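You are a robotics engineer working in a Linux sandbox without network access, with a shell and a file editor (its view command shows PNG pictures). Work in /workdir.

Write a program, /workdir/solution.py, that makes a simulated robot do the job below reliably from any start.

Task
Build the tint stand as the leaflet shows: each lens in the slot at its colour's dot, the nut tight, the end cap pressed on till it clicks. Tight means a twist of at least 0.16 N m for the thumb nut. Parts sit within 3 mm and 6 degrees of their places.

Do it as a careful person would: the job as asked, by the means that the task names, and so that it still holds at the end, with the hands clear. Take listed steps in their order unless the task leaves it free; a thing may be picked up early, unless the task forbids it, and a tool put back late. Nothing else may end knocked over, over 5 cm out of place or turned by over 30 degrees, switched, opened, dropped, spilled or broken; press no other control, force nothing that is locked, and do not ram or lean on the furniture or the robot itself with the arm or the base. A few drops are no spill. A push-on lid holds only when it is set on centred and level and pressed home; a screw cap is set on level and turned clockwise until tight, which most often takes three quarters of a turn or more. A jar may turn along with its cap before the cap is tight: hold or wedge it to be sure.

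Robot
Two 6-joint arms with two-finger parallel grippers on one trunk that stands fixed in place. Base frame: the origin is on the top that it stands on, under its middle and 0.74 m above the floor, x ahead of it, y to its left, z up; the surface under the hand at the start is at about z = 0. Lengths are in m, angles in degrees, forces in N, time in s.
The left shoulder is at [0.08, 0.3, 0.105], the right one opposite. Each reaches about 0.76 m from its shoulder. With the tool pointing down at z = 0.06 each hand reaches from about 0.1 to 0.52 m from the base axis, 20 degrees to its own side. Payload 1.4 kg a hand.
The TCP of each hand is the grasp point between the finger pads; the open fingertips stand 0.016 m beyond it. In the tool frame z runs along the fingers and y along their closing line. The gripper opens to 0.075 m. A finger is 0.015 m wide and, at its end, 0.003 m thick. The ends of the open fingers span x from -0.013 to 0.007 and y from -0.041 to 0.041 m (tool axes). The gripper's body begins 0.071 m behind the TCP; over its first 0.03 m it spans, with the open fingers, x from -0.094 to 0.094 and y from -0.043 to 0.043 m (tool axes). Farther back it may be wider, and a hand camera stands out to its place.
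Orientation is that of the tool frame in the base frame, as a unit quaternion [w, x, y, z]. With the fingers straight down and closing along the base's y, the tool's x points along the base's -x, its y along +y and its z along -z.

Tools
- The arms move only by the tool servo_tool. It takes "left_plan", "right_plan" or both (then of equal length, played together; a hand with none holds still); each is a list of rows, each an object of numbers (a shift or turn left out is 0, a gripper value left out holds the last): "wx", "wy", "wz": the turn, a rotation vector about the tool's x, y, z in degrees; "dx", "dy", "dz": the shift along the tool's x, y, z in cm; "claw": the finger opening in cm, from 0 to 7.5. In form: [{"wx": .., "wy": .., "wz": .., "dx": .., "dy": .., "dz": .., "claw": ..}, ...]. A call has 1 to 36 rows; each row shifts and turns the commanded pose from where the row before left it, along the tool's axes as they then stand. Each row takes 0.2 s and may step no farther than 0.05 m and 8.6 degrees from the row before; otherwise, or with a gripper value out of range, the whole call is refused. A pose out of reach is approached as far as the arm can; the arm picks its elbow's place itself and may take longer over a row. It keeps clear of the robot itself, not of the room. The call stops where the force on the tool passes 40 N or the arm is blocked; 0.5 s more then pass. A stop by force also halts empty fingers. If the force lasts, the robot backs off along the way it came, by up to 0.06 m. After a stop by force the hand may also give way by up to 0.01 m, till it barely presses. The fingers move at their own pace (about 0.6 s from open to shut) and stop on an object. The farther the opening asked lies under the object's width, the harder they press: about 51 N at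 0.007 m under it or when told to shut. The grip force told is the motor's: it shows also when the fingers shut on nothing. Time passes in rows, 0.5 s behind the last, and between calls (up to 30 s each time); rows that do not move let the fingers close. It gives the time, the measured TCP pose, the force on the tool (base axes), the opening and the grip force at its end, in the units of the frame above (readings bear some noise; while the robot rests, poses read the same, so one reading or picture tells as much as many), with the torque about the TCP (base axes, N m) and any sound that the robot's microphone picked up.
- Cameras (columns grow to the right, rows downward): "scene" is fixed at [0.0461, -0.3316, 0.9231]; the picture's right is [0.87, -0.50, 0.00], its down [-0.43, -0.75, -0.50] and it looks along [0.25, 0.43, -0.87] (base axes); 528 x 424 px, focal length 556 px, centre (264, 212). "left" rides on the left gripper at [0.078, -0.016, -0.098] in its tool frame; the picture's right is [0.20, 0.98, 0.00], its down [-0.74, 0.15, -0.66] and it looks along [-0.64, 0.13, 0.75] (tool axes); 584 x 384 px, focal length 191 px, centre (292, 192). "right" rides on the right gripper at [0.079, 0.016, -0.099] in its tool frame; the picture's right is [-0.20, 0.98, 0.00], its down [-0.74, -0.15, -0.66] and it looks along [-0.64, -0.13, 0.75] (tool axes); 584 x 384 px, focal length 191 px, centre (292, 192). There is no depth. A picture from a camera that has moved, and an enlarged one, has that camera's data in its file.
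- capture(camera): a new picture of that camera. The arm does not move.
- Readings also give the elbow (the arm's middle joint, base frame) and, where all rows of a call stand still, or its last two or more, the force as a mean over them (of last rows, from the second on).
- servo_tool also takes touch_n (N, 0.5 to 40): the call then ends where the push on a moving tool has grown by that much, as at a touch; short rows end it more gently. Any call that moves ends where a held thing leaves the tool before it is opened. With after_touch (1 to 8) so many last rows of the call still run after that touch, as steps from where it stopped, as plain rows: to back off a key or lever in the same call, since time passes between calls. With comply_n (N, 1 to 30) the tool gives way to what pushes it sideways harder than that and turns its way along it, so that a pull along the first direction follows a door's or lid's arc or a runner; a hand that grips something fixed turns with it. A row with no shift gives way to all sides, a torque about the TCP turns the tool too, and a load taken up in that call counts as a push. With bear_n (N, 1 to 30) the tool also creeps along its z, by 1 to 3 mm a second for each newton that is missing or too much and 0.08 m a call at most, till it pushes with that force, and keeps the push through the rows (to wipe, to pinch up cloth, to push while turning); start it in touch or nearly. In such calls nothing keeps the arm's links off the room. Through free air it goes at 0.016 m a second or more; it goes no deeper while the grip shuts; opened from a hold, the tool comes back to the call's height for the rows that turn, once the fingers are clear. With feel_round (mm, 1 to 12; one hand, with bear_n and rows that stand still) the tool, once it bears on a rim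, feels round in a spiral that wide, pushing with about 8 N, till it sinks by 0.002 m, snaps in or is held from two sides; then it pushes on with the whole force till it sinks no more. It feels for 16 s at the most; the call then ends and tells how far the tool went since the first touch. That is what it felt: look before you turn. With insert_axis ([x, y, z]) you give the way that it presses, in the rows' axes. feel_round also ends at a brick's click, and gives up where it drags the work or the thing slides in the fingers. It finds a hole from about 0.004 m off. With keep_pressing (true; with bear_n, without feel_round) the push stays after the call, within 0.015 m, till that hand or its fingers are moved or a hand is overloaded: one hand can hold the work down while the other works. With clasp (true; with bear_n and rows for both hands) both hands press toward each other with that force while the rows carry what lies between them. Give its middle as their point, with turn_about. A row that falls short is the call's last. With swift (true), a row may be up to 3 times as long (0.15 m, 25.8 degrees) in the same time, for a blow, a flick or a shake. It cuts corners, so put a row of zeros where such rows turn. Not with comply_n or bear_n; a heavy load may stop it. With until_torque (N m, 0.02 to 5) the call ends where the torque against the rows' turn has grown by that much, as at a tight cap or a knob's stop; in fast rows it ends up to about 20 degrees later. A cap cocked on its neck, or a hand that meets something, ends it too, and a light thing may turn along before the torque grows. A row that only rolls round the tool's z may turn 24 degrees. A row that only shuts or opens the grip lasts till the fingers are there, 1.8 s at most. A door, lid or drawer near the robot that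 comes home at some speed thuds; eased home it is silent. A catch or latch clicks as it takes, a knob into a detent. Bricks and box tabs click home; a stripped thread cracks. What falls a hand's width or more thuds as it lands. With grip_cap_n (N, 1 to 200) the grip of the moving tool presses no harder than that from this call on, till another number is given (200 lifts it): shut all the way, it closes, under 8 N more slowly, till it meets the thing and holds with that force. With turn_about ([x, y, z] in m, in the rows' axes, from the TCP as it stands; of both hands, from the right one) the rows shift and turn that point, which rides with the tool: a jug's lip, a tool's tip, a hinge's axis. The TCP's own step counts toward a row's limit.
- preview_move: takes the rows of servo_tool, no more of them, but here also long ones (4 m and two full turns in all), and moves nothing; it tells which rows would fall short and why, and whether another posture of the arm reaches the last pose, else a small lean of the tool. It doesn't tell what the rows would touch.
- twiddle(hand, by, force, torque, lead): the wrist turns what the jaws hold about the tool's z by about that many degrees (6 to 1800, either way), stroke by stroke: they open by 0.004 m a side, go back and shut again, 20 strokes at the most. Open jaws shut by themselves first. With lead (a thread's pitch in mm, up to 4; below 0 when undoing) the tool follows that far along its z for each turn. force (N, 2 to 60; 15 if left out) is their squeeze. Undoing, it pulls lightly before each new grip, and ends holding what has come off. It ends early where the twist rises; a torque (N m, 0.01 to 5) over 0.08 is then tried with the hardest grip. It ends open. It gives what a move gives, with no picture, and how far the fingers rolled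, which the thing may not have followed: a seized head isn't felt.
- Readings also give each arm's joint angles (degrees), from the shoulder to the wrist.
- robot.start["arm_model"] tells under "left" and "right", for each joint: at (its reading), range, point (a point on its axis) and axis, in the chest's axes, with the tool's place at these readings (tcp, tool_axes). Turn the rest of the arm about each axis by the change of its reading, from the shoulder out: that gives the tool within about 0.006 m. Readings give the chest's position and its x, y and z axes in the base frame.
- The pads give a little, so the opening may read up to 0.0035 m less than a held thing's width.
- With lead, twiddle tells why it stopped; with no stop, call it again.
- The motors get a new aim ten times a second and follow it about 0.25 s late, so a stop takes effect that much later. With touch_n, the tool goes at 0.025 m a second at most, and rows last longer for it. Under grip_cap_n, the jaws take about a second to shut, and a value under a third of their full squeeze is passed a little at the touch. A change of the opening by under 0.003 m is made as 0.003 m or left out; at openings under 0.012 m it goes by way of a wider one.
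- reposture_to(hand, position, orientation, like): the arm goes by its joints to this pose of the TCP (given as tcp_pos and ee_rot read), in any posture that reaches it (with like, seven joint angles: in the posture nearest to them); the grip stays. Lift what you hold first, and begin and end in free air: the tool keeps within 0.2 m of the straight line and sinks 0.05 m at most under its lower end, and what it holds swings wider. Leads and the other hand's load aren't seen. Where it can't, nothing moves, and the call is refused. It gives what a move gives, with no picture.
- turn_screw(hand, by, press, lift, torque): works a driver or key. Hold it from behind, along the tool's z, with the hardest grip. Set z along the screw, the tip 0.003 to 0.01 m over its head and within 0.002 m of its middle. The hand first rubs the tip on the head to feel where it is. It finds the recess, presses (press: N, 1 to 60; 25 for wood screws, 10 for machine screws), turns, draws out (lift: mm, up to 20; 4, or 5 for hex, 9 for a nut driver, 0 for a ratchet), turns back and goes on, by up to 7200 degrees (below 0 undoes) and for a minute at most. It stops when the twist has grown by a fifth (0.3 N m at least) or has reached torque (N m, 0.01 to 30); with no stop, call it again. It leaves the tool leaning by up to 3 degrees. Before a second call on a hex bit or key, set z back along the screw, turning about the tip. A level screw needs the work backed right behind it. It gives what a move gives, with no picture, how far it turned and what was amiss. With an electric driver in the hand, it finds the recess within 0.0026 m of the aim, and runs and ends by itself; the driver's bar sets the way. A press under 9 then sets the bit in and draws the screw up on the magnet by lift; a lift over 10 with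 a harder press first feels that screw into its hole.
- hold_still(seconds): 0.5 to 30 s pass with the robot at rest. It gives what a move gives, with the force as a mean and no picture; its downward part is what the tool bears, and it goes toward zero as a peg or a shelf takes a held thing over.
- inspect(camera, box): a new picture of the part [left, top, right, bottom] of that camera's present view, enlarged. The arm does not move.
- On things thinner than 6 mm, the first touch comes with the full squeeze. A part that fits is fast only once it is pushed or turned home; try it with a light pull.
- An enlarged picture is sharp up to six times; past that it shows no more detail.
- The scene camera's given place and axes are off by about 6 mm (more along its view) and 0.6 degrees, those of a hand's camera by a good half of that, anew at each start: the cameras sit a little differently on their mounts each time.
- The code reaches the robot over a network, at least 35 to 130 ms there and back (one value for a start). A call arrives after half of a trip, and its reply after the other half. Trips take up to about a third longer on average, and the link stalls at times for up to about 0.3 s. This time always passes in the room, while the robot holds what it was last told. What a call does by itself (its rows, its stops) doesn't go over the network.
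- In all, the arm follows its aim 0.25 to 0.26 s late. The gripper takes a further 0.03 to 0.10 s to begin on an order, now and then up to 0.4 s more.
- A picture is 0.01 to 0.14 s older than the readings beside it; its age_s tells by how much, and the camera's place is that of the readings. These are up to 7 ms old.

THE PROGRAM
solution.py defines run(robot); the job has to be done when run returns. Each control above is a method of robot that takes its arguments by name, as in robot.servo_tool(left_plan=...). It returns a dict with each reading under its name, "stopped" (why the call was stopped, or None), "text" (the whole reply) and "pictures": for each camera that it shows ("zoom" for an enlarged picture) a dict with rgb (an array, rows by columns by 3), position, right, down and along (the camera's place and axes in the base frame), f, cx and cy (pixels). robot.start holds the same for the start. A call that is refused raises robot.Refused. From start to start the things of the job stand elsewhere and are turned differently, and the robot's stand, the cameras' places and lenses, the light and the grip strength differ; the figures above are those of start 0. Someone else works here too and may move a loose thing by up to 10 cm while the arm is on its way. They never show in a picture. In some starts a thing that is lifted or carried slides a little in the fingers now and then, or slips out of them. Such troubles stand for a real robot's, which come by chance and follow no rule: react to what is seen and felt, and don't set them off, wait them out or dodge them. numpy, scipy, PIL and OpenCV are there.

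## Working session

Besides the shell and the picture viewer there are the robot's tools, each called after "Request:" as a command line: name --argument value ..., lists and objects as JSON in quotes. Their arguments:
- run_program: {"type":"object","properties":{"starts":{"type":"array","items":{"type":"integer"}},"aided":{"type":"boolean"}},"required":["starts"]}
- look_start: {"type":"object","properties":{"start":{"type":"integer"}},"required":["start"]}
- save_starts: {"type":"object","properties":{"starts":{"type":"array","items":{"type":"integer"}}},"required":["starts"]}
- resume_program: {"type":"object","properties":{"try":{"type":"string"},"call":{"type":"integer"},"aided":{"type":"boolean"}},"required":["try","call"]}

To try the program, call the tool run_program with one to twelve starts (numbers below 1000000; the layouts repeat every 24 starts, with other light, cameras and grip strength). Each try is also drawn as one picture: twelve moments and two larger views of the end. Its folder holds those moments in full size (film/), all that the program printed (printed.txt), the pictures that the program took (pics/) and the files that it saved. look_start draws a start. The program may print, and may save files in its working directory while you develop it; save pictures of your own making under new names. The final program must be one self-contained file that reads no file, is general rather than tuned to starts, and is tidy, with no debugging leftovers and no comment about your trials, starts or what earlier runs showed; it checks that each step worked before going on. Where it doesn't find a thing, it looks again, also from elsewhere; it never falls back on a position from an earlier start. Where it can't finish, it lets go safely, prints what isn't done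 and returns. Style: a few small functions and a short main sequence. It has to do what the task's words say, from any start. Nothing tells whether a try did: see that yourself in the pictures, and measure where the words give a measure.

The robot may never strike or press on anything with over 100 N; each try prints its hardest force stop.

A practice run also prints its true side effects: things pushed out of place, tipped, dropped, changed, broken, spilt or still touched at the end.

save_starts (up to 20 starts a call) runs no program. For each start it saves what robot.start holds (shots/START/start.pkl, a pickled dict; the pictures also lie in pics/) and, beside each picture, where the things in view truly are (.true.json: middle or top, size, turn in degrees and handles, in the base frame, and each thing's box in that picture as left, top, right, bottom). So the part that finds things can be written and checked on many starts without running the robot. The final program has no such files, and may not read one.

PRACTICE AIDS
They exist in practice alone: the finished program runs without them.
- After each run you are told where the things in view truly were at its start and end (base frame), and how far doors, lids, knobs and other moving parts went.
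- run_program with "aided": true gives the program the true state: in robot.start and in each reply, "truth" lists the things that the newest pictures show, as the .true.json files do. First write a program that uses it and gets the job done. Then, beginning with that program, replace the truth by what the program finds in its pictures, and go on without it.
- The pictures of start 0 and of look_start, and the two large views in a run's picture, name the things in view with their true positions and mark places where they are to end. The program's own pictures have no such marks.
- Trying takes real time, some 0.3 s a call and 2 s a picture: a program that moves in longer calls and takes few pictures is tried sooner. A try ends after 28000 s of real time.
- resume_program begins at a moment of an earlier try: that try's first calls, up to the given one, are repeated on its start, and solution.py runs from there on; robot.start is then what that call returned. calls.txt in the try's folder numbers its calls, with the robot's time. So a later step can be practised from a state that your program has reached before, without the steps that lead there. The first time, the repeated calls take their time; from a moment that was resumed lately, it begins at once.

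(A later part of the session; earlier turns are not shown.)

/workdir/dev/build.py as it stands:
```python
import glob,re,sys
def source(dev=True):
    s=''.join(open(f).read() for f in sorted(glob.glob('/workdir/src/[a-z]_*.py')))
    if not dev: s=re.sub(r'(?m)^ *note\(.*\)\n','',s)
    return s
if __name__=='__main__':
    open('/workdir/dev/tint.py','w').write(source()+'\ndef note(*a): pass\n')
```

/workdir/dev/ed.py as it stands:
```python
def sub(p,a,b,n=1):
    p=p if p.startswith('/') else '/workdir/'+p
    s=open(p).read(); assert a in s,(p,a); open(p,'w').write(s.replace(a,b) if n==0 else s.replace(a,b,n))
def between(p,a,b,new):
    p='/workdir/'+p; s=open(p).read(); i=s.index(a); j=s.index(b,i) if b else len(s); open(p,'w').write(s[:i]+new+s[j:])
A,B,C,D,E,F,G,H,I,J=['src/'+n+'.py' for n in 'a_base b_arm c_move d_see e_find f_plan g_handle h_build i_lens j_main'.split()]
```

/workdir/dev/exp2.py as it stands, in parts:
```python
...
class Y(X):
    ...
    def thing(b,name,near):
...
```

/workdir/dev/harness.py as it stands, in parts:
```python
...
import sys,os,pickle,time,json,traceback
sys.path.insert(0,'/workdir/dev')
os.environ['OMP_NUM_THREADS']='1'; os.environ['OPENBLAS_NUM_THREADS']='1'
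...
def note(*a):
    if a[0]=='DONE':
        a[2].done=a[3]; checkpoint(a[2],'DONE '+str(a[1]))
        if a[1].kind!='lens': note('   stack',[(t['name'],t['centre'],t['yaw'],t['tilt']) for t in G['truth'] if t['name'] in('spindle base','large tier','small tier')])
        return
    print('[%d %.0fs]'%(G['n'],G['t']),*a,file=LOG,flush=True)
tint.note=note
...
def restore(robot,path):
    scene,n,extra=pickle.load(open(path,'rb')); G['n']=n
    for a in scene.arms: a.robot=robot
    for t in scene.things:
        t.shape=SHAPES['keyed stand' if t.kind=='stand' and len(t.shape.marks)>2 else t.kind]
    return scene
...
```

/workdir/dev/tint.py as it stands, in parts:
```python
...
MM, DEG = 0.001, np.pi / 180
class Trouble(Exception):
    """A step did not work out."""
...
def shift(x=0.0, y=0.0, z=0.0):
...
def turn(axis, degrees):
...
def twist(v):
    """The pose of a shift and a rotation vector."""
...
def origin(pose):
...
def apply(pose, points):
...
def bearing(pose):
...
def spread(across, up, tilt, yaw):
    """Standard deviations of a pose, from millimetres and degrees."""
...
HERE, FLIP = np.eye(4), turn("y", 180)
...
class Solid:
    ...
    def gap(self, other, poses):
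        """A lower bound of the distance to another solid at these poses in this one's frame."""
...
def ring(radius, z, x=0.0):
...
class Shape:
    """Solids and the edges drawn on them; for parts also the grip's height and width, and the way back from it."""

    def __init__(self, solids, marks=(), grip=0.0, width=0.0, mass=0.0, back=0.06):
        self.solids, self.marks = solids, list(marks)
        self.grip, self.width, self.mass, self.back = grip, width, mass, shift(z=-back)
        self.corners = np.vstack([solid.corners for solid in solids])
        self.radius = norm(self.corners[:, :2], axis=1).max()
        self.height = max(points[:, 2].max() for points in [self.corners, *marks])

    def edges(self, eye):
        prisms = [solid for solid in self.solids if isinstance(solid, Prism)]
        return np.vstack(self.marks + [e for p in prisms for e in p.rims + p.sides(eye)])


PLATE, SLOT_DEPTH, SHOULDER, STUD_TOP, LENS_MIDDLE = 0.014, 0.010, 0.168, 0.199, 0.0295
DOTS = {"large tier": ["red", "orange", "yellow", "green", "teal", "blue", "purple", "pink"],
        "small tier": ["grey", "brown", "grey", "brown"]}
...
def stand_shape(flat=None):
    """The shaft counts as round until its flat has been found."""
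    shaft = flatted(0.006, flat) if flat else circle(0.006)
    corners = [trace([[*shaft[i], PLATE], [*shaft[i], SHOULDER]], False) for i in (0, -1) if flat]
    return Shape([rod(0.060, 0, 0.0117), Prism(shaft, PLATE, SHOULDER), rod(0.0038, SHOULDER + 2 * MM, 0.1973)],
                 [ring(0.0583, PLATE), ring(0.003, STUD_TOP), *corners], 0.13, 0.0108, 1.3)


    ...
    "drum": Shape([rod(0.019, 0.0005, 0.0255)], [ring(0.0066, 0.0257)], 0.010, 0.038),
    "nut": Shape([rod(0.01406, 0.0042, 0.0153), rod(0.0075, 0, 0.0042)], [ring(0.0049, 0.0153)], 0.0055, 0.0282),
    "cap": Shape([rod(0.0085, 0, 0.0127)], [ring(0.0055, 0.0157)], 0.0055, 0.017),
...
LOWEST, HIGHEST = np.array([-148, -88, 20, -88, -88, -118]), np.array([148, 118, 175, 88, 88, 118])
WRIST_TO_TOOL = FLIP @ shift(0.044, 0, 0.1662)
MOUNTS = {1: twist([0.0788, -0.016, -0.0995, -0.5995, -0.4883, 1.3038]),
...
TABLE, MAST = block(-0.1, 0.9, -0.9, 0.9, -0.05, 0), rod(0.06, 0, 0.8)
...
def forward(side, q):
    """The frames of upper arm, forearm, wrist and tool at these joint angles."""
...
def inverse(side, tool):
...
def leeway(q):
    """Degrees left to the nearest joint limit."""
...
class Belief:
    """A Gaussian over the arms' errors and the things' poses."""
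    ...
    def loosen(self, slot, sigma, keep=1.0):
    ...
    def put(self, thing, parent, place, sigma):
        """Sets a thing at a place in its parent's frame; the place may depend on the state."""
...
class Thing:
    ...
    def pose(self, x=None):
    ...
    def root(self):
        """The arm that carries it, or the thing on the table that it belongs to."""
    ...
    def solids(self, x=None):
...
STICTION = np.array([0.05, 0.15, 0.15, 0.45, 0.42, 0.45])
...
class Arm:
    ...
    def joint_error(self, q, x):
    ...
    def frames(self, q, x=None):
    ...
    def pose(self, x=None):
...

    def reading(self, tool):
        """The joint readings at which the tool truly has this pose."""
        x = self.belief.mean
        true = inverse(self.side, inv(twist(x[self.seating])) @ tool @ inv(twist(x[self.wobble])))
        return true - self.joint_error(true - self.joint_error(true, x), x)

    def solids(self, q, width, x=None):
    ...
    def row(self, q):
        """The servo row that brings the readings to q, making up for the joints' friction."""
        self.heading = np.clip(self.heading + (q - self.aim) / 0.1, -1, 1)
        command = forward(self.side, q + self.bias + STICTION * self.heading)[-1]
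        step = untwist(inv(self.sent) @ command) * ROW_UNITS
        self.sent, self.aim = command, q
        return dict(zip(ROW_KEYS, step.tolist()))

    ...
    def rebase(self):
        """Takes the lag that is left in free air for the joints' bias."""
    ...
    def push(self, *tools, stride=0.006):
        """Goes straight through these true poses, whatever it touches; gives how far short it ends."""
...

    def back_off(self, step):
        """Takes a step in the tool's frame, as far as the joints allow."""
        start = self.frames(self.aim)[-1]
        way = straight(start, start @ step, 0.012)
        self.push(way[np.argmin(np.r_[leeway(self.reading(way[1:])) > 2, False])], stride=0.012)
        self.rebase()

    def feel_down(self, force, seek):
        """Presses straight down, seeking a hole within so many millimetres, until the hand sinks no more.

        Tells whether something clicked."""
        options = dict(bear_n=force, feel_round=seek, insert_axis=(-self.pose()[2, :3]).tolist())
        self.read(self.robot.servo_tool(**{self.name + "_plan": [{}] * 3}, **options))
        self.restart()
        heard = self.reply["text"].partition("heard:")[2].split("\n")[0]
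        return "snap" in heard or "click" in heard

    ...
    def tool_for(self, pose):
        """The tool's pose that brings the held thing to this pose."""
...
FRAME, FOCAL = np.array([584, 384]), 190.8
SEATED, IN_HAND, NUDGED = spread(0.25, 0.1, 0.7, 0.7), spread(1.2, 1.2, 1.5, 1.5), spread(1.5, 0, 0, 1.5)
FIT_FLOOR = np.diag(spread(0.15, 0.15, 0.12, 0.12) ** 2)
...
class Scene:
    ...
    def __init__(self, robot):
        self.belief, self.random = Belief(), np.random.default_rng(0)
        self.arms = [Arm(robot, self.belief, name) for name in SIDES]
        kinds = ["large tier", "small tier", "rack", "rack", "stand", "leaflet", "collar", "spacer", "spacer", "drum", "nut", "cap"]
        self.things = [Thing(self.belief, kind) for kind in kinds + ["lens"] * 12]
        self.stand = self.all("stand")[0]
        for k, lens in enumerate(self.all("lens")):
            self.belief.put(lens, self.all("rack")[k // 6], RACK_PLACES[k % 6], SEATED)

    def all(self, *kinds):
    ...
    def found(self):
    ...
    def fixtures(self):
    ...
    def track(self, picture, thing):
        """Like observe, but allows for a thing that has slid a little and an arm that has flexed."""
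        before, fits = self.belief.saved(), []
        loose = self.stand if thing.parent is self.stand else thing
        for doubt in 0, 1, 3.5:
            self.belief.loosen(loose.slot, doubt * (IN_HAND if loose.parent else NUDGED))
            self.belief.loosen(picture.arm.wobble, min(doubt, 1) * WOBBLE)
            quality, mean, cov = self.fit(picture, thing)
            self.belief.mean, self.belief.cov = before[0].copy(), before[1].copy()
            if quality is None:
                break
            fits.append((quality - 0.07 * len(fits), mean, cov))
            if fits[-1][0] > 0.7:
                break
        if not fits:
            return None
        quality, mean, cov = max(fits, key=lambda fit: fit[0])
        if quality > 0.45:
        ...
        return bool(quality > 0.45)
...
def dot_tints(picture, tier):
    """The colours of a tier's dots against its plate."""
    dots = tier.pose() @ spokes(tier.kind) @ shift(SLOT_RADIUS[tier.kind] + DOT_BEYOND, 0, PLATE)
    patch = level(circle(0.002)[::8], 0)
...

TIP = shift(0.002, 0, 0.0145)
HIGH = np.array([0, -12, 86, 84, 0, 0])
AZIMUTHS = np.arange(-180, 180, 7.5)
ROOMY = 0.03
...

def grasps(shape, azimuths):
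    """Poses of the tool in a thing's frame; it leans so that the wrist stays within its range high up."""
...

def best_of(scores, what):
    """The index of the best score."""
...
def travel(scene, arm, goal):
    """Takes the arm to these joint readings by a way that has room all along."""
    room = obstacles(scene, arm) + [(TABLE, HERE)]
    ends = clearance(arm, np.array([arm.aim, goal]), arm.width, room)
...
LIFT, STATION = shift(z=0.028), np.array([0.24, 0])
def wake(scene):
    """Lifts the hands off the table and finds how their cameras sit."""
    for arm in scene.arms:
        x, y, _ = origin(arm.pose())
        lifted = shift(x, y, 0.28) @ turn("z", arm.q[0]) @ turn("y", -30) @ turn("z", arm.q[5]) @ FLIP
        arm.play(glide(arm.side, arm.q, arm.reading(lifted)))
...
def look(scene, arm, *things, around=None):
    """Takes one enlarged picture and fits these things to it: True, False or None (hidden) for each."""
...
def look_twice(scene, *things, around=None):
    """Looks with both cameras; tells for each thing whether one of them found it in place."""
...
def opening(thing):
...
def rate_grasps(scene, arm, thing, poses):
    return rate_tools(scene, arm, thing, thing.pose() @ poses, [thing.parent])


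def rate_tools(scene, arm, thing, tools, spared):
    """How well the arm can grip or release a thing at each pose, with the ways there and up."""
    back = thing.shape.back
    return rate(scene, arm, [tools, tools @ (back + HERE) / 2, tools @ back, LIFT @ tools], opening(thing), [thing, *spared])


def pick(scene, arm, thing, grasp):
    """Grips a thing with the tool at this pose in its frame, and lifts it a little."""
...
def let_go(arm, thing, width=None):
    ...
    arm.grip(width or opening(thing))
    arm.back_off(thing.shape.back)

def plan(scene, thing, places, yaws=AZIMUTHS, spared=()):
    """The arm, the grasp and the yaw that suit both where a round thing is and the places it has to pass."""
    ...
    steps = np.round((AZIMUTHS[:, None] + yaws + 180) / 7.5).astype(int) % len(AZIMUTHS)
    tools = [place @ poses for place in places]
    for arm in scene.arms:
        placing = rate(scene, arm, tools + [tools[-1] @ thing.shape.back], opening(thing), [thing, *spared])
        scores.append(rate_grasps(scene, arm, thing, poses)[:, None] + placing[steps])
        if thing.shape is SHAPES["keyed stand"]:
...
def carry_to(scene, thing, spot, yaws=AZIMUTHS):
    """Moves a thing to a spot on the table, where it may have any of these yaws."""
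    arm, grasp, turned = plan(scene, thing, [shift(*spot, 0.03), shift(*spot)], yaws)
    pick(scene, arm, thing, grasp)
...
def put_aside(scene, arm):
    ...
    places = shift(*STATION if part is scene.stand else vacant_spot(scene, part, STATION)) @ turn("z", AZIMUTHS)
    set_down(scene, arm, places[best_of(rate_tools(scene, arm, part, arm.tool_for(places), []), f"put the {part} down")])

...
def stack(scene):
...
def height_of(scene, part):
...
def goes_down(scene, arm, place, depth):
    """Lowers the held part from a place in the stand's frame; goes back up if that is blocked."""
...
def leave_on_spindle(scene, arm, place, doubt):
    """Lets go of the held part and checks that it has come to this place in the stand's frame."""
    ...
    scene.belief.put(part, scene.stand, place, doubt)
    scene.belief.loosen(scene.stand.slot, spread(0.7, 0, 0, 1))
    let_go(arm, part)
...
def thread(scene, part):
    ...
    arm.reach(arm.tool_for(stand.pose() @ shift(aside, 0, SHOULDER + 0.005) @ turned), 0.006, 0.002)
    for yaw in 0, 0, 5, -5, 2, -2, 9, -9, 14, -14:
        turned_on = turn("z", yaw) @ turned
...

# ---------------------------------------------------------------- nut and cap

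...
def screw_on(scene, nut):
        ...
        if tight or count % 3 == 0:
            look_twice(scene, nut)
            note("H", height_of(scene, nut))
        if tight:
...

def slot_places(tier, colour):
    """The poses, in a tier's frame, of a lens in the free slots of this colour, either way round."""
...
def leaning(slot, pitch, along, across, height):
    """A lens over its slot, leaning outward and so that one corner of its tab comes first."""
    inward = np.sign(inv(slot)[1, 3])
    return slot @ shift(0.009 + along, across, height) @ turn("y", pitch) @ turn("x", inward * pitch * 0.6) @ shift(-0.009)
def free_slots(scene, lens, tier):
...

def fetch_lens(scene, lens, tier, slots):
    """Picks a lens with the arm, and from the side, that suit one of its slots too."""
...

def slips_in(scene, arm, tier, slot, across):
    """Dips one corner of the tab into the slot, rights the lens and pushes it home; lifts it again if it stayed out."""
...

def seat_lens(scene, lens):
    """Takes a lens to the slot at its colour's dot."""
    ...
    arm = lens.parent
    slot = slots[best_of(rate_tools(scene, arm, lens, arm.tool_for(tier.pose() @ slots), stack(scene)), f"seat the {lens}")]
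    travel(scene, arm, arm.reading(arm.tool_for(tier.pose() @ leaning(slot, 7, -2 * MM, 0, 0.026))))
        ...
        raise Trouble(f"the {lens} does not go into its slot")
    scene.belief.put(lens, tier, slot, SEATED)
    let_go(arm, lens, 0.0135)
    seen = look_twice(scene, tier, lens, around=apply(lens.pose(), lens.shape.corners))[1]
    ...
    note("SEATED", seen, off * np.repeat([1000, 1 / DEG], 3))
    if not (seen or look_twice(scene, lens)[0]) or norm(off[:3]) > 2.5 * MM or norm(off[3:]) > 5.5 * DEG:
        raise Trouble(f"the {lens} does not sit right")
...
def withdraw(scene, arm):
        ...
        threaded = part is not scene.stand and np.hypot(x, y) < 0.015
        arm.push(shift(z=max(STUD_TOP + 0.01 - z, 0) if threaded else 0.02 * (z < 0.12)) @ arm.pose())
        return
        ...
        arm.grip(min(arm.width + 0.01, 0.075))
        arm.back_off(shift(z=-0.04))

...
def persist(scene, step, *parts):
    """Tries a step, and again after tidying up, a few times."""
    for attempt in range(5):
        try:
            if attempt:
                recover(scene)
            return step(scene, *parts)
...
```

View /workdir/v.png

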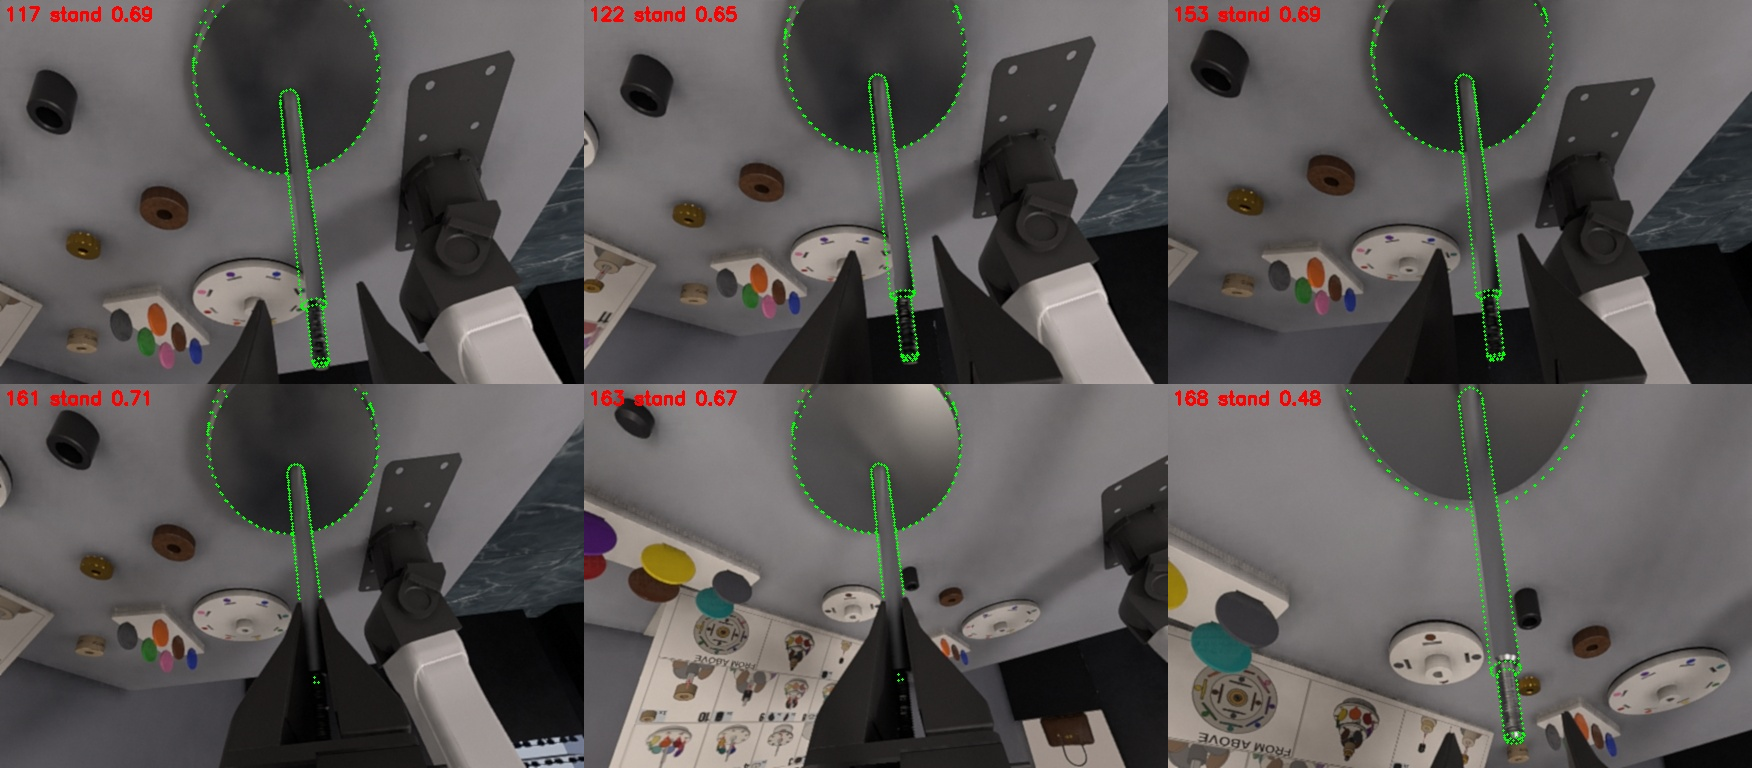

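```bash
cd /workdir; python3 - <<'EOF'
import sys; sys.path.insert(0,'dev')
from ed import *
sub(A,'''    """Solids and the edges drawn on them; for parts also the grip's height and width, and the way back from it."""

    def __init__(self, solids, marks=(), grip=0.0, width=0.0, mass=0.0, back=0.06):
        self.solids, self.marks = solids, list(marks)
        self.grip, self.width, self.mass, self.back = grip, width, mass, shift(z=-back)
''','''    """Solids and the edges drawn on them; for parts also the grip's height, width and depth, and the way back from it."""

    def __init__(self, solids, marks=(), grip=0.0, width=0.0, mass=0.0, depth=0.0, back=0.06):
        self.solids, self.marks, self.mass = solids, list(marks), mass
        self.grip, self.width, self.depth, self.back = grip, width, shift(z=depth), shift(z=-back)
''')
sub(A,'0.13, 0.0108, 1.3)','0.135, 0.0108, 1.3, 0.012)')
sub(A,'[ring(0.0049, 0.0153)], 0.0055, 0.0282)','[ring(0.0049, 0.0153)], 0.008, 0.0282)')
sub(B,'WRIST_TO_TOOL = FLIP @ shift(0.044, 0, 0.1662)','WRIST_TO_TOOL, TIP = FLIP @ shift(0.044, 0, 0.1662), shift(0.002, 0, 0.0145)')
sub(F,'TIP = shift(0.002, 0, 0.0145)\n','')
sub(C,'''    def reading(self, tool):
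        """The joint readings at which the tool truly has this pose."""
        x = self.belief.mean
        true = inverse(self.side, inv(twist(x[self.seating])) @ tool @ inv(twist(x[self.wobble])))
        return true - self.joint_error(true - self.joint_error(true, x), x)
''','''    def exact_reading(self, tool):
        """The joint readings at which the tool truly has this pose."""
        x = self.belief.mean
        true = inverse(self.side, inv(twist(x[self.seating])) @ tool @ inv(twist(x[self.wobble])))
        return true - self.joint_error(true - self.joint_error(true, x), x)

    def reading(self, tool):
        """The same, but the tool leans outward about its tips where the wrist cannot bend far enough."""
        for _ in range(8):
            q = self.exact_reading(tool)
            tips = shift(*np.moveaxis(origin(tool @ TIP), -1, 0)) @ turn("z", q[..., 0])
            tool = tips @ turn("y", -0.45 * np.maximum(q[..., 3] - HIGHEST[3] + 2.5, 0)) @ inv(tips) @ tool
        return q
''')
sub(C,'command = forward(self.side, q + self.bias + STICTION * self.heading)[-1]','command = forward(self.side, np.clip(q + self.bias + STICTION * self.heading, LOWEST, HIGHEST))[-1]')
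between(C,'    def back_off','    def feel_down','''    def step(self, before=HERE, after=HERE):
        """Moves the commanded pose by a step given in the world's frame (before) or the tool's (after)."""
        return self.push(before @ self.frames(self.aim)[-1] @ after, stride=0.01)

''')
sub(G,'    arm.back_off(thing.shape.back)','    arm.step(after=thing.shape.back)\n    arm.rebase()')
between(F,'def grasps(','def best_of','''def grasps(shape, azimuths, lean=28):
    """Poses of the tool in a thing's frame; it leans so that the wrist stays within its range high up."""
    return shift(z=shape.grip) @ turn("z", azimuths) @ turn("y", -lean) @ FLIP @ inv(TIP) @ shape.depth


def obstacles(scene, arm, spared=()):
    """Solids with their poses and the extra room they need."""
    other = scene.other(arm)
    things = [thing for thing in scene.found() if thing.root() is not arm and thing not in spared]
    still = [pair for thing in things for pair in thing.solids()] + scene.fixtures()
    return [(*pair, 0) for pair in still] + [(*pair, 0.035) for pair in other.solids(other.q, other.width)]


def clearance(arm, q, width, room):
    """The least gap between the arm with its load and the solids of the room, for each row of readings."""
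    own, gaps = arm.solids(q, width)[1:], np.full(len(q), ROOMY)
    if arm.held:
        own += [(solid, arm.frames(q)[-1] @ inv(arm.pose()) @ pose) for solid, pose in arm.held.solids()]
    middles = np.vstack([apply(pose, solid.middle) for solid, pose, _ in room])
    radii = np.array([solid.radius + extra for solid, _, extra in room])
    for mine, poses in own:
        apart = norm(apply(poses, mine.middle) - middles, axis=2) - radii - mine.radius
        for k in np.flatnonzero((apart < gaps[:, None]).any(0)):
            (theirs, pose, extra), near = room[k], apart[:, k] < gaps
            gaps[near] = np.minimum(gaps[near], theirs.gap(mine, inv(pose) @ poses[near]) - extra)
    return gaps


def rate(scene, arm, exact, passing, width, spared, least=3 * MM):
    """How well the arm can take each choice of tool poses; minus infinity where it cannot.

    Poses that it only passes may lean a little. After troubles, chance has a say."""
    q = arm.exact_reading(np.stack(exact + passing, 1))
    eased_q = q.copy()
    eased_q[:, len(exact):, 3] -= 12
    slack, scores = leeway(eased_q).min(1), np.full(len(q), -np.inf)
    ok = slack > 3
    gaps = clearance(arm, q[ok].reshape(-1, 6), width, obstacles(scene, arm, spared)).reshape(-1, q.shape[1]).min(1)
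    comfort = 0.5 * np.log(np.minimum(slack[ok], 15)) - abs(q[ok, :, 5]).max(1) / 200
    scores[ok] = np.where(gaps > least, np.log(np.maximum(gaps, least)) + comfort, -np.inf)
    return scores + scene.random.normal(0, 0.3 * scene.troubles, len(q))


''')
sub(F,'[(TABLE, HERE)]','[(TABLE, HERE, 0)]')
sub(D,'self.belief, self.random = Belief(), np.random.default_rng(0)','self.belief, self.random, self.troubles = Belief(), np.random.default_rng(0), 0')
sub(G,'''def rate_tools(scene, arm, thing, tools, spared):
    """How well the arm can grip or release a thing at each pose, with the ways there and up."""
    back = thing.shape.back
    return rate(scene, arm, [tools, tools @ (back + HERE) / 2, tools @ back, LIFT @ tools], opening(thing), [thing, *spared])
''','''def rate_tools(scene, arm, thing, exact, spared):
    """How well the arm can take some poses and grip or release a thing at the last, with the ways there and up."""
    last, back = exact[-1], thing.shape.back
    return rate(scene, arm, exact, [last @ (back + HERE) / 2, last @ back, LIFT @ last], opening(thing), [thing, *spared])
''')
sub(G,'rate_tools(scene, arm, thing, thing.pose() @ poses, [thing.parent])','rate_tools(scene, arm, thing, [thing.pose() @ poses], [thing.parent])')
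sub(G,'''    tools = [place @ poses for place in places]
    for arm in scene.arms:
        placing = rate(scene, arm, tools + [tools[-1] @ thing.shape.back], opening(thing), [thing, *spared])
''','''    for arm in scene.arms:
        placing = rate_tools(scene, arm, thing, [place @ poses for place in places], spared)
''')
sub(G,'rate_tools(scene, arm, part, arm.tool_for(places), [])','rate_tools(scene, arm, part, [arm.tool_for(places)], [])')
sub(G,'plan(scene, thing, [shift(*spot, 0.03), shift(*spot)], yaws)','plan(scene, thing, [shift(*spot, 0.01), shift(*spot)], yaws)')
sub(D,'''        loose = self.stand if thing.parent is self.stand else thing
        for doubt in 0, 1, 3.5:
            self.belief.loosen(loose.slot, doubt * (IN_HAND if loose.parent else NUDGED))
''','''        for doubt in 0, 1, 3.5:
            if thing.parent is self.stand:
                self.belief.loosen(self.stand.slot, doubt * NUDGED)
            if thing.parent is None:
                self.belief.loosen(thing.slot, doubt * (NUDGED + SPUN * (thing is not self.stand)))
            else:
                self.belief.loosen(thing.slot, doubt * (SPUN if thing.parent is self.stand else IN_HAND))
''')
sub(D,'SEATED, IN_HAND, NUDGED = spread(0.25, 0.1, 0.7, 0.7), spread(1.2, 1.2, 1.5, 1.5), spread(1.5, 0, 0, 1.5)','SEATED, IN_HAND = spread(0.25, 0.1, 0.7, 0.7), spread(1.2, 1.2, 1.5, 1.5)\nNUDGED, SPUN = spread(1.5, 0, 0, 0.2), spread(0, 0, 0, 1.5)')
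sub(H,'scene.belief.loosen(scene.stand.slot, spread(0.7, 0, 0, 1))','scene.belief.loosen(scene.stand.slot, NUDGED / 2)')
between(H,'    for yaw in 0, 0, 5','# ---------------------------------------------------------------- nut','''    for attempt in range(14):
        dither = twist(scene.random.normal(0, min(attempt, 4) * spread(0.25, 0, 0, 1.2)))
        if goes_down(scene, arm, shift(z=SHOULDER + 0.004) @ dither @ turned, 0.012):
            break
    else:
        raise Trouble(f"the {part} does not go over the shaft")
    short = arm.push(arm.tool_for(stand.pose() @ shift(z=lowest) @ turned), stride=0.006)
    note("slid", short * 1000, arm.reply[arm.name + "_wrist_force"])
    leave_on_spindle(scene, arm, shift(z=seat) @ turned, spread(0.3, 0.3, 0.3, 3))


''')
sub(H,'''            look_twice(scene, nut)
            note("H", height_of(scene, nut))''','''            look(scene, arm, nut)
            note("H", height_of(scene, nut))''')
sub(I,'''    inward = np.sign(inv(slot)[1, 3])''','''    inward = np.sign(inv(slot)[..., 1, 3])''')
between(I,'def fetch_lens','def slips_in','''def rate_slots(scene, arm, lens, slots, grasp):
    """How well the arm can seat a lens, held by this grasp, at each pose."""
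    places = [leaning(slots[1], 7, -2 * MM, 0, SLOT_DEPTH + 0.005), slots[1]]
    return rate_tools(scene, arm, lens, [slots[0].pose() @ place @ grasp for place in places], stack(scene))


def fetch_lens(scene, lens, tier, slots):
    """Picks a lens with the arm, from the side and at the lean that suit one of its slots too."""
    scores = np.zeros((2, len(LEANS), 2))
    for a, k in np.ndindex(scores.shape[:2]):
        arm, poses = scene.arms[a], grasps(lens.shape, np.array([0, 180]), LEANS[k])
        scores[a, k] = rate_grasps(scene, arm, lens, poses) + rate_slots(scene, arm, lens, (tier, slots), poses[0]).max() - 0.2 * k
    note("lens scores", np.round(scores, 1).tolist())
    a, k, other_way = best_of(scores, f"move the {lens}")
    if other_way:
        scene.belief.put(lens, lens.parent, lambda x: lens.place @ twist(x[..., lens.slot]) @ turn("z", 180), np.zeros(6))
    pick(scene, scene.arms[a], lens, grasps(lens.shape, 0, LEANS[k]))


'''.replace('lens, slots, grasp)','lens, tier, slots, grasp)').replace('slots[1]','slots').replace('slots[0].pose()','tier.pose()').replace('(tier, slots)','tier, slots'))
sub(I,'''def slot_places''','''LEANS = [28, 14, 42, 0]


def slot_places''')
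sub(I,'''    slot = slots[best_of(rate_tools(scene, arm, lens, arm.tool_for(tier.pose() @ slots), stack(scene)), f"seat the {lens}")]''','''    slot = slots[best_of(rate_slots(scene, arm, lens, tier, slots, inv(lens.pose()) @ arm.pose()), f"seat the {lens}")]''')
sub(I,'''    scene.belief.put(lens, tier, slot, SEATED)
''','''    square_tier(scene, arm, tier)
    scene.belief.put(lens, tier, slot, SEATED)
''')
sub(I,'''def seat_lens(''','''def square_tier(scene, arm, tier):
    """Turns a tier, by the held lens in its slot, back to the middle of its play on the shaft."""
    for _ in range(3):
        stand = scene.stand.pose()
        back = turn("z", -bearing(inv(stand) @ tier.pose()))
        note("square", bearing(back))
        if abs(bearing(back)) < 2:
            return
        arm.step(before=stand @ back @ inv(stand))
        scene.belief.put(tier, scene.stand, lambda x: back @ tier.place @ twist(x[..., tier.slot]), SPUN)
        look_twice(scene, tier, around=apply(arm.held.pose(), arm.held.shape.corners))


def seat_lens(''')
sub(I,'norm(off[3:]) > 5.5 * DEG','norm(off[3:]) > 8 * DEG')
sub(J,'''        arm.push(shift(z=max(STUD_TOP + 0.01 - z, 0) if threaded else 0.02 * (z < 0.12)) @ arm.pose())''','''        arm.step(before=shift(z=max(STUD_TOP + 0.01 - z, 0) if threaded else 0.015))''')
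sub(J,'arm.back_off(shift(z=-0.04))','arm.step(after=shift(z=-0.04))')
sub(J,'''    for attempt in range(5):
        try:
            if attempt:
''','''    for scene.troubles in range(5):
        try:
            if scene.troubles:
''')
sub('dev/harness.py','''    print('[%d''','''    if a[0] in('H','square','SEATED'): a=a+([(t['name'][:5],t['yaw']) for t in G['truth'] if t['name'] in('spindle base','large tier','small tier','name drum','tier spacer') and abs(t['centre'][1])<.03],[t['tilt'] for t in G['truth'] if t['name']=='sample lens' and t['centre'][2]>.05])
    print('[%d''')
sub('dev/harness.py','''    for t in scene.things:
        t.shape''','''    scene.troubles=0
    for t in scene.things:
        t.shape''')
EOF
python3 dev/build.py; cat > dev/why.py <<'EOF'
import sys; sys.path.insert(0,'/workdir/dev')
from harness import *
def load(p):
    class R: pass
    return restore(R(),p)
if __name__=='__main__':
  import glob
  for s in (1,2,3,4,5):
    for p in sorted(glob.glob('/workdir/runs/049_start%d/ck_*.pkl'%s),key=lambda p:int(p.split('_')[-1][:-4])):
        scene=load(p)
        if len(scene.done)==3: break
    st=scene.all('small tier')[0]; scene.belief.put(st,scene.stand,shift(z=.086),np.zeros(6))
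    out=[]
    for lens in scene.all('lens'):
        tier=next(t for t in scene.all(*DOTS) if lens.colour in DOTS[t.kind]); slots=free_slots(scene,lens,tier)
        best=[]
        for sl in (slots,) if len(slots)==2 else (slots[:2],slots[2:]):
            sc=np.array([[rate_grasps(scene,arm,lens,grasps(lens.shape,np.array([0,180]),l))+rate_slots(scene,arm,lens,tier,sl,grasps(lens.shape,0,l)).max() for l in LEANS] for arm in scene.arms])
            best.append('%.1f/%d'%(sc.max(),np.isfinite(sc).sum()))
        out.append(lens.colour+' '+','.join(best))
    print(s,out)
EOF
python3 dev/why.py
```

```text
1 ['grey -5.9/2,-5.8/2', 'green -4.6/4', 'pink -5.1/4', 'orange -4.6/4', 'brown -4.8/3,-4.8/4', 'blue -5.0/6', 'red -5.0/6', 'brown -4.9/2,-4.9/4', 'teal -5.0/4', 'purple -4.8/7', 'yellow -5.0/4', 'grey -5.0/2,-5.9/2']
2 ['grey -6.1/1,-5.1/3', 'green -4.6/5', 'pink -5.0/3', 'orange -5.5/6', 'brown -4.9/2,-4.8/3', 'blue -5.0/4', 'red -4.9/4', 'brown -4.8/2,-4.8/3', 'teal -5.1/2', 'purple -4.7/6', 'yellow -4.9/4', 'grey -4.9/3,-5.8/3']
3 ['grey -5.8/5,-5.0/6', 'green -4.8/8', 'pink -5.1/5', 'orange -5.4/7', 'brown -5.0/6,-4.9/6', 'blue -5.1/7', 'red -5.6/2', 'brown -5.1/2,-5.0/3', 'teal -5.2/6', 'purple -4.8/5', 'yellow -4.9/4', 'grey -5.1/4,-6.0/3']
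4 ['grey -5.8/5,-5.0/7', 'green -4.8/8', 'pink -5.1/5', 'brown -4.9/6,-4.9/6', 'brown -5.0/5,-4.9/5', 'blue -5.1/7', 'red -5.2/7', 'orange -4.9/4', 'teal -5.3/4', 'purple -4.9/7', 'yellow -5.0/5', 'grey -5.4/3,-7.9/1']
5 ['grey -6.3/2,-5.4/3', 'green -4.7/3', 'pink -5.1/4', 'brown -4.7/4,-4.7/5', 'brown -4.9/3,-4.9/5', 'blue -5.1/7', 'red -4.8/2', 'orange -4.6/4', 'teal -5.4/4', 'purple -4.6/4', 'yellow -4.8/3', 'grey -5.0/3,-5.8/2']
```

```bash
cd /workdir && wc -l src/*.py && cat dev/build.py dev/full.py solution.py && cat dev/harness.py
```

```text
  235 src/a_base.py
  158 src/b_arm.py
  166 src/c_move.py
  223 src/d_see.py
  207 src/e_find.py
   96 src/f_plan.py
  176 src/g_handle.py
  259 src/h_build.py
   94 src/i_lens.py
   70 src/j_main.py
 1684 total
import glob,re,sys
def source(dev=True):
    s=''.join(open(f).read() for f in sorted(glob.glob('/workdir/src/[a-z]_*.py')))
    if not dev: s=re.sub(r'(?m)^ *note\(.*\)\n','',s)
    return s
if __name__=='__main__':
    open('/workdir/dev/tint.py','w').write(source()+'\ndef note(*a): pass\n')
import sys; sys.path.insert(0,'/workdir/dev')
from harness import *
def run(robot):
    tint.run(begin(robot,4000))
import sys; sys.path.insert(0,'/workdir/dev')
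from harness import *
def run(robot):
    tint.run(begin(robot,4000))
"""dev harness: logs, overlays, checkpoints"""
import sys,os,pickle,time,json,traceback
sys.path.insert(0,'/workdir/dev')
os.environ['OMP_NUM_THREADS']='1'; os.environ['OPENBLAS_NUM_THREADS']='1'
import tint; from tint import *
from mot import watchdog
cv2.setNumThreads(1)
np.set_printoptions(precision=4,suppress=True,linewidth=200)
LOG=None; G={'n':0,'t':0,'truth':[],'pic':0,'t0':time.time(),'scene':None}
def note(*a):
    if a[0]=='DONE':
        a[2].done=a[3]; checkpoint(a[2],'DONE '+str(a[1]))
        if a[1].kind!='lens': note('   stack',[(t['name'],t['centre'],t['yaw'],t['tilt']) for t in G['truth'] if t['name'] in('spindle base','large tier','small tier')])
        return
    if a[0] in('H','square','SEATED'): a=a+([(t['name'][:5],t['yaw']) for t in G['truth'] if t['name'] in('spindle base','large tier','small tier','name drum','tier spacer') and abs(t['centre'][1])<.03],[t['tilt'] for t in G['truth'] if t['name']=='sample lens' and t['centre'][2]>.05])
    print('[%d %.0fs]'%(G['n'],G['t']),*a,file=LOG,flush=True)
tint.note=note
NAMES={'stand':'spindle base','collar':'foot collar','large tier':'large tier','small tier':'small tier','lens':'sample lens','spacer':'tier spacer','drum':'name drum','nut':'thumb nut','cap':'end cap','rack':'sample holder'}
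def centre(thing,x=None):
    return apply(thing.pose(x),np.array([[0,0,thing.shape.height/2]]))[0]
def truth_of(thing,x=None):
    c=centre(thing,x); T=[t for t in G['truth'] if NAMES.get(thing.kind,'?') in t['name']]
    return min(T,key=lambda t:norm(np.array(t['centre'])-c)) if T else None
def terr(thing,x=None):
    t=truth_of(thing,x)
    if t is None: return ''
    return 'err %s dyaw %.0f tilt %s z %s'%(((centre(thing,x)-t['centre'])*1000).round(1),(bearing(thing.pose(x))-t['yaw']+90+180)%360-180,t['tilt'],t['foot_top_z'])
class Wrap:
    def __init__(s,robot): s._r=robot; s.start=robot.start; s.Refused=robot.Refused
    def __getattr__(s,name):
        f=getattr(s._r,name)
        def call(**k):
            r=f(**k); G['n']+=1; G['t']=r.get('time',G['t'])
            if r.get('truth') is not None: G['truth']=r['truth']
            h=[l for l in r.get('text','').split('\n') if 'heard' in l]
            if h: note(*h)
            return r
        return call
def draw(scene,picture,thing,x,text):
    im=picture.rgb.copy()
    e=scene.visible_edges(picture,thing,x); u=picture.pixels(apply(inv(picture.arm.camera(x))@thing.pose(x),e[:,:3]))
    for a in u.round().astype(int): cv2.circle(im,tuple(a.tolist()),1,(0,255,0),-1)
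    cv2.putText(im,text,(4,20),0,.6,(255,0,0),2); return im
_fit=Scene.fit
def fit(scene,picture,thing,*a):
    before=thing.pose()
    q,x,P=_fit(scene,picture,thing,*a)
    if thing in scene.things and (q or 0)>(.4 if G.get('survey') else -1):
        G['pic']+=1; name='%04d_%03d_%s'%(G['n'],G['pic'],thing.kind.replace(' ','_'))
        note('  fit',picture.arm.name,thing,q and round(q,2),'moved',(untwist(inv(before)@thing.pose(x))*np.repeat([1000,1/DEG],3)).round(1),terr(thing,x))
        if q is not None:
            cv2.imwrite('ov/'+name+'.jpg',draw(scene,picture,thing,x,'%d %s %.2f'%(G['n'],thing,q))[...,::-1])
            if G.get('raw'): pickle.dump(dict(rgb=picture.rgb,f=picture.f,c=picture.centre,cam=picture.arm.camera(x),pose=thing.pose(x),kind=thing.kind),open('ov/'+name+'.pkl','wb'))
    return q,x,P
Scene.fit=fit
_play=Arm.play
def play(arm,path,*a,**k):
    a0=arm.aim
    try: return _play(arm,path,*a,**k)
    finally:
        with open('plays.jsonl','a') as f: f.write(json.dumps(dict(n=G['n'],side=arm.side,a0=a0.tolist(),aim=arm.aim.tolist(),cmd=inverse(arm.side,arm.sent).tolist(),q=arm.q.tolist(),h=arm.heading.tolist(),tag=G.get('tag'),F=arm.reply[arm.name+'_wrist_force'],ja=arm.reply[arm.name+'_joint angles'],el=arm.reply[arm.name+'_elbow'],pos=arm.reply[arm.name+'_tcp_pos'],rot=arm.reply[arm.name+'_ee_rot']))+'\n')
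Arm.play=play
def traced(name,quiet=False):
    f=getattr(tint,name)
    def g(*a,**k):
        note(name,*[str(getattr(v,'name',v)) for v in a if isinstance(v,(Thing,Arm,str))])
        old=G.get('survey'); G['survey']=quiet or old
        try: return f(*a,**k)
        except Trouble as e: note('!! Trouble in',name,e); raise
        finally: G['survey']=old
    setattr(tint,name,g)
def checkpoint(scene,tag,extra=None):
    R=[a.robot for a in scene.arms]; rep=[a.reply for a in scene.arms]
    for a in scene.arms: a.robot=None; a.reply={k:v for k,v in a.reply.items() if k!='pictures'}
    pickle.dump((scene,G['n'],extra),open('ck_%d.pkl'%G['n'],'wb')); note('CHECKPOINT',G['n'],tag,'real %.0f cpu %.0f'%(time.time()-G['t0'],time.process_time()))
    for a,r,p in zip(scene.arms,R,rep): a.robot=r; a.reply=p
def restore(robot,path):
    scene,n,extra=pickle.load(open(path,'rb')); G['n']=n
    for a in scene.arms: a.robot=robot
    scene.troubles=0
    for t in scene.things:
        t.shape=SHAPES['keyed stand' if t.kind=='stand' and len(t.shape.marks)>2 else t.kind]
    return scene
def begin(robot,sec):
    global LOG
    watchdog(sec); LOG=open('log.txt','w'); os.makedirs('ov',exist_ok=True)
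    for n in ('pick','set_down','park','carry_to','thread','seat_lens','screw_on','press_on','recover','put_aside','find_flat'):
        if hasattr(tint,n): traced(n)
    traced('survey',True)
    return Wrap(robot)

def go_on(robot,path):
    scene=restore(robot,path); done=scene.done
    for step,name in LEAFLET[len(done):]:
        part=next(t for t in scene.things if name in (t.kind,t.colour) and t not in done)
        tint.persist(scene,step,part); done.append(part); note('DONE',part,scene,done)
```

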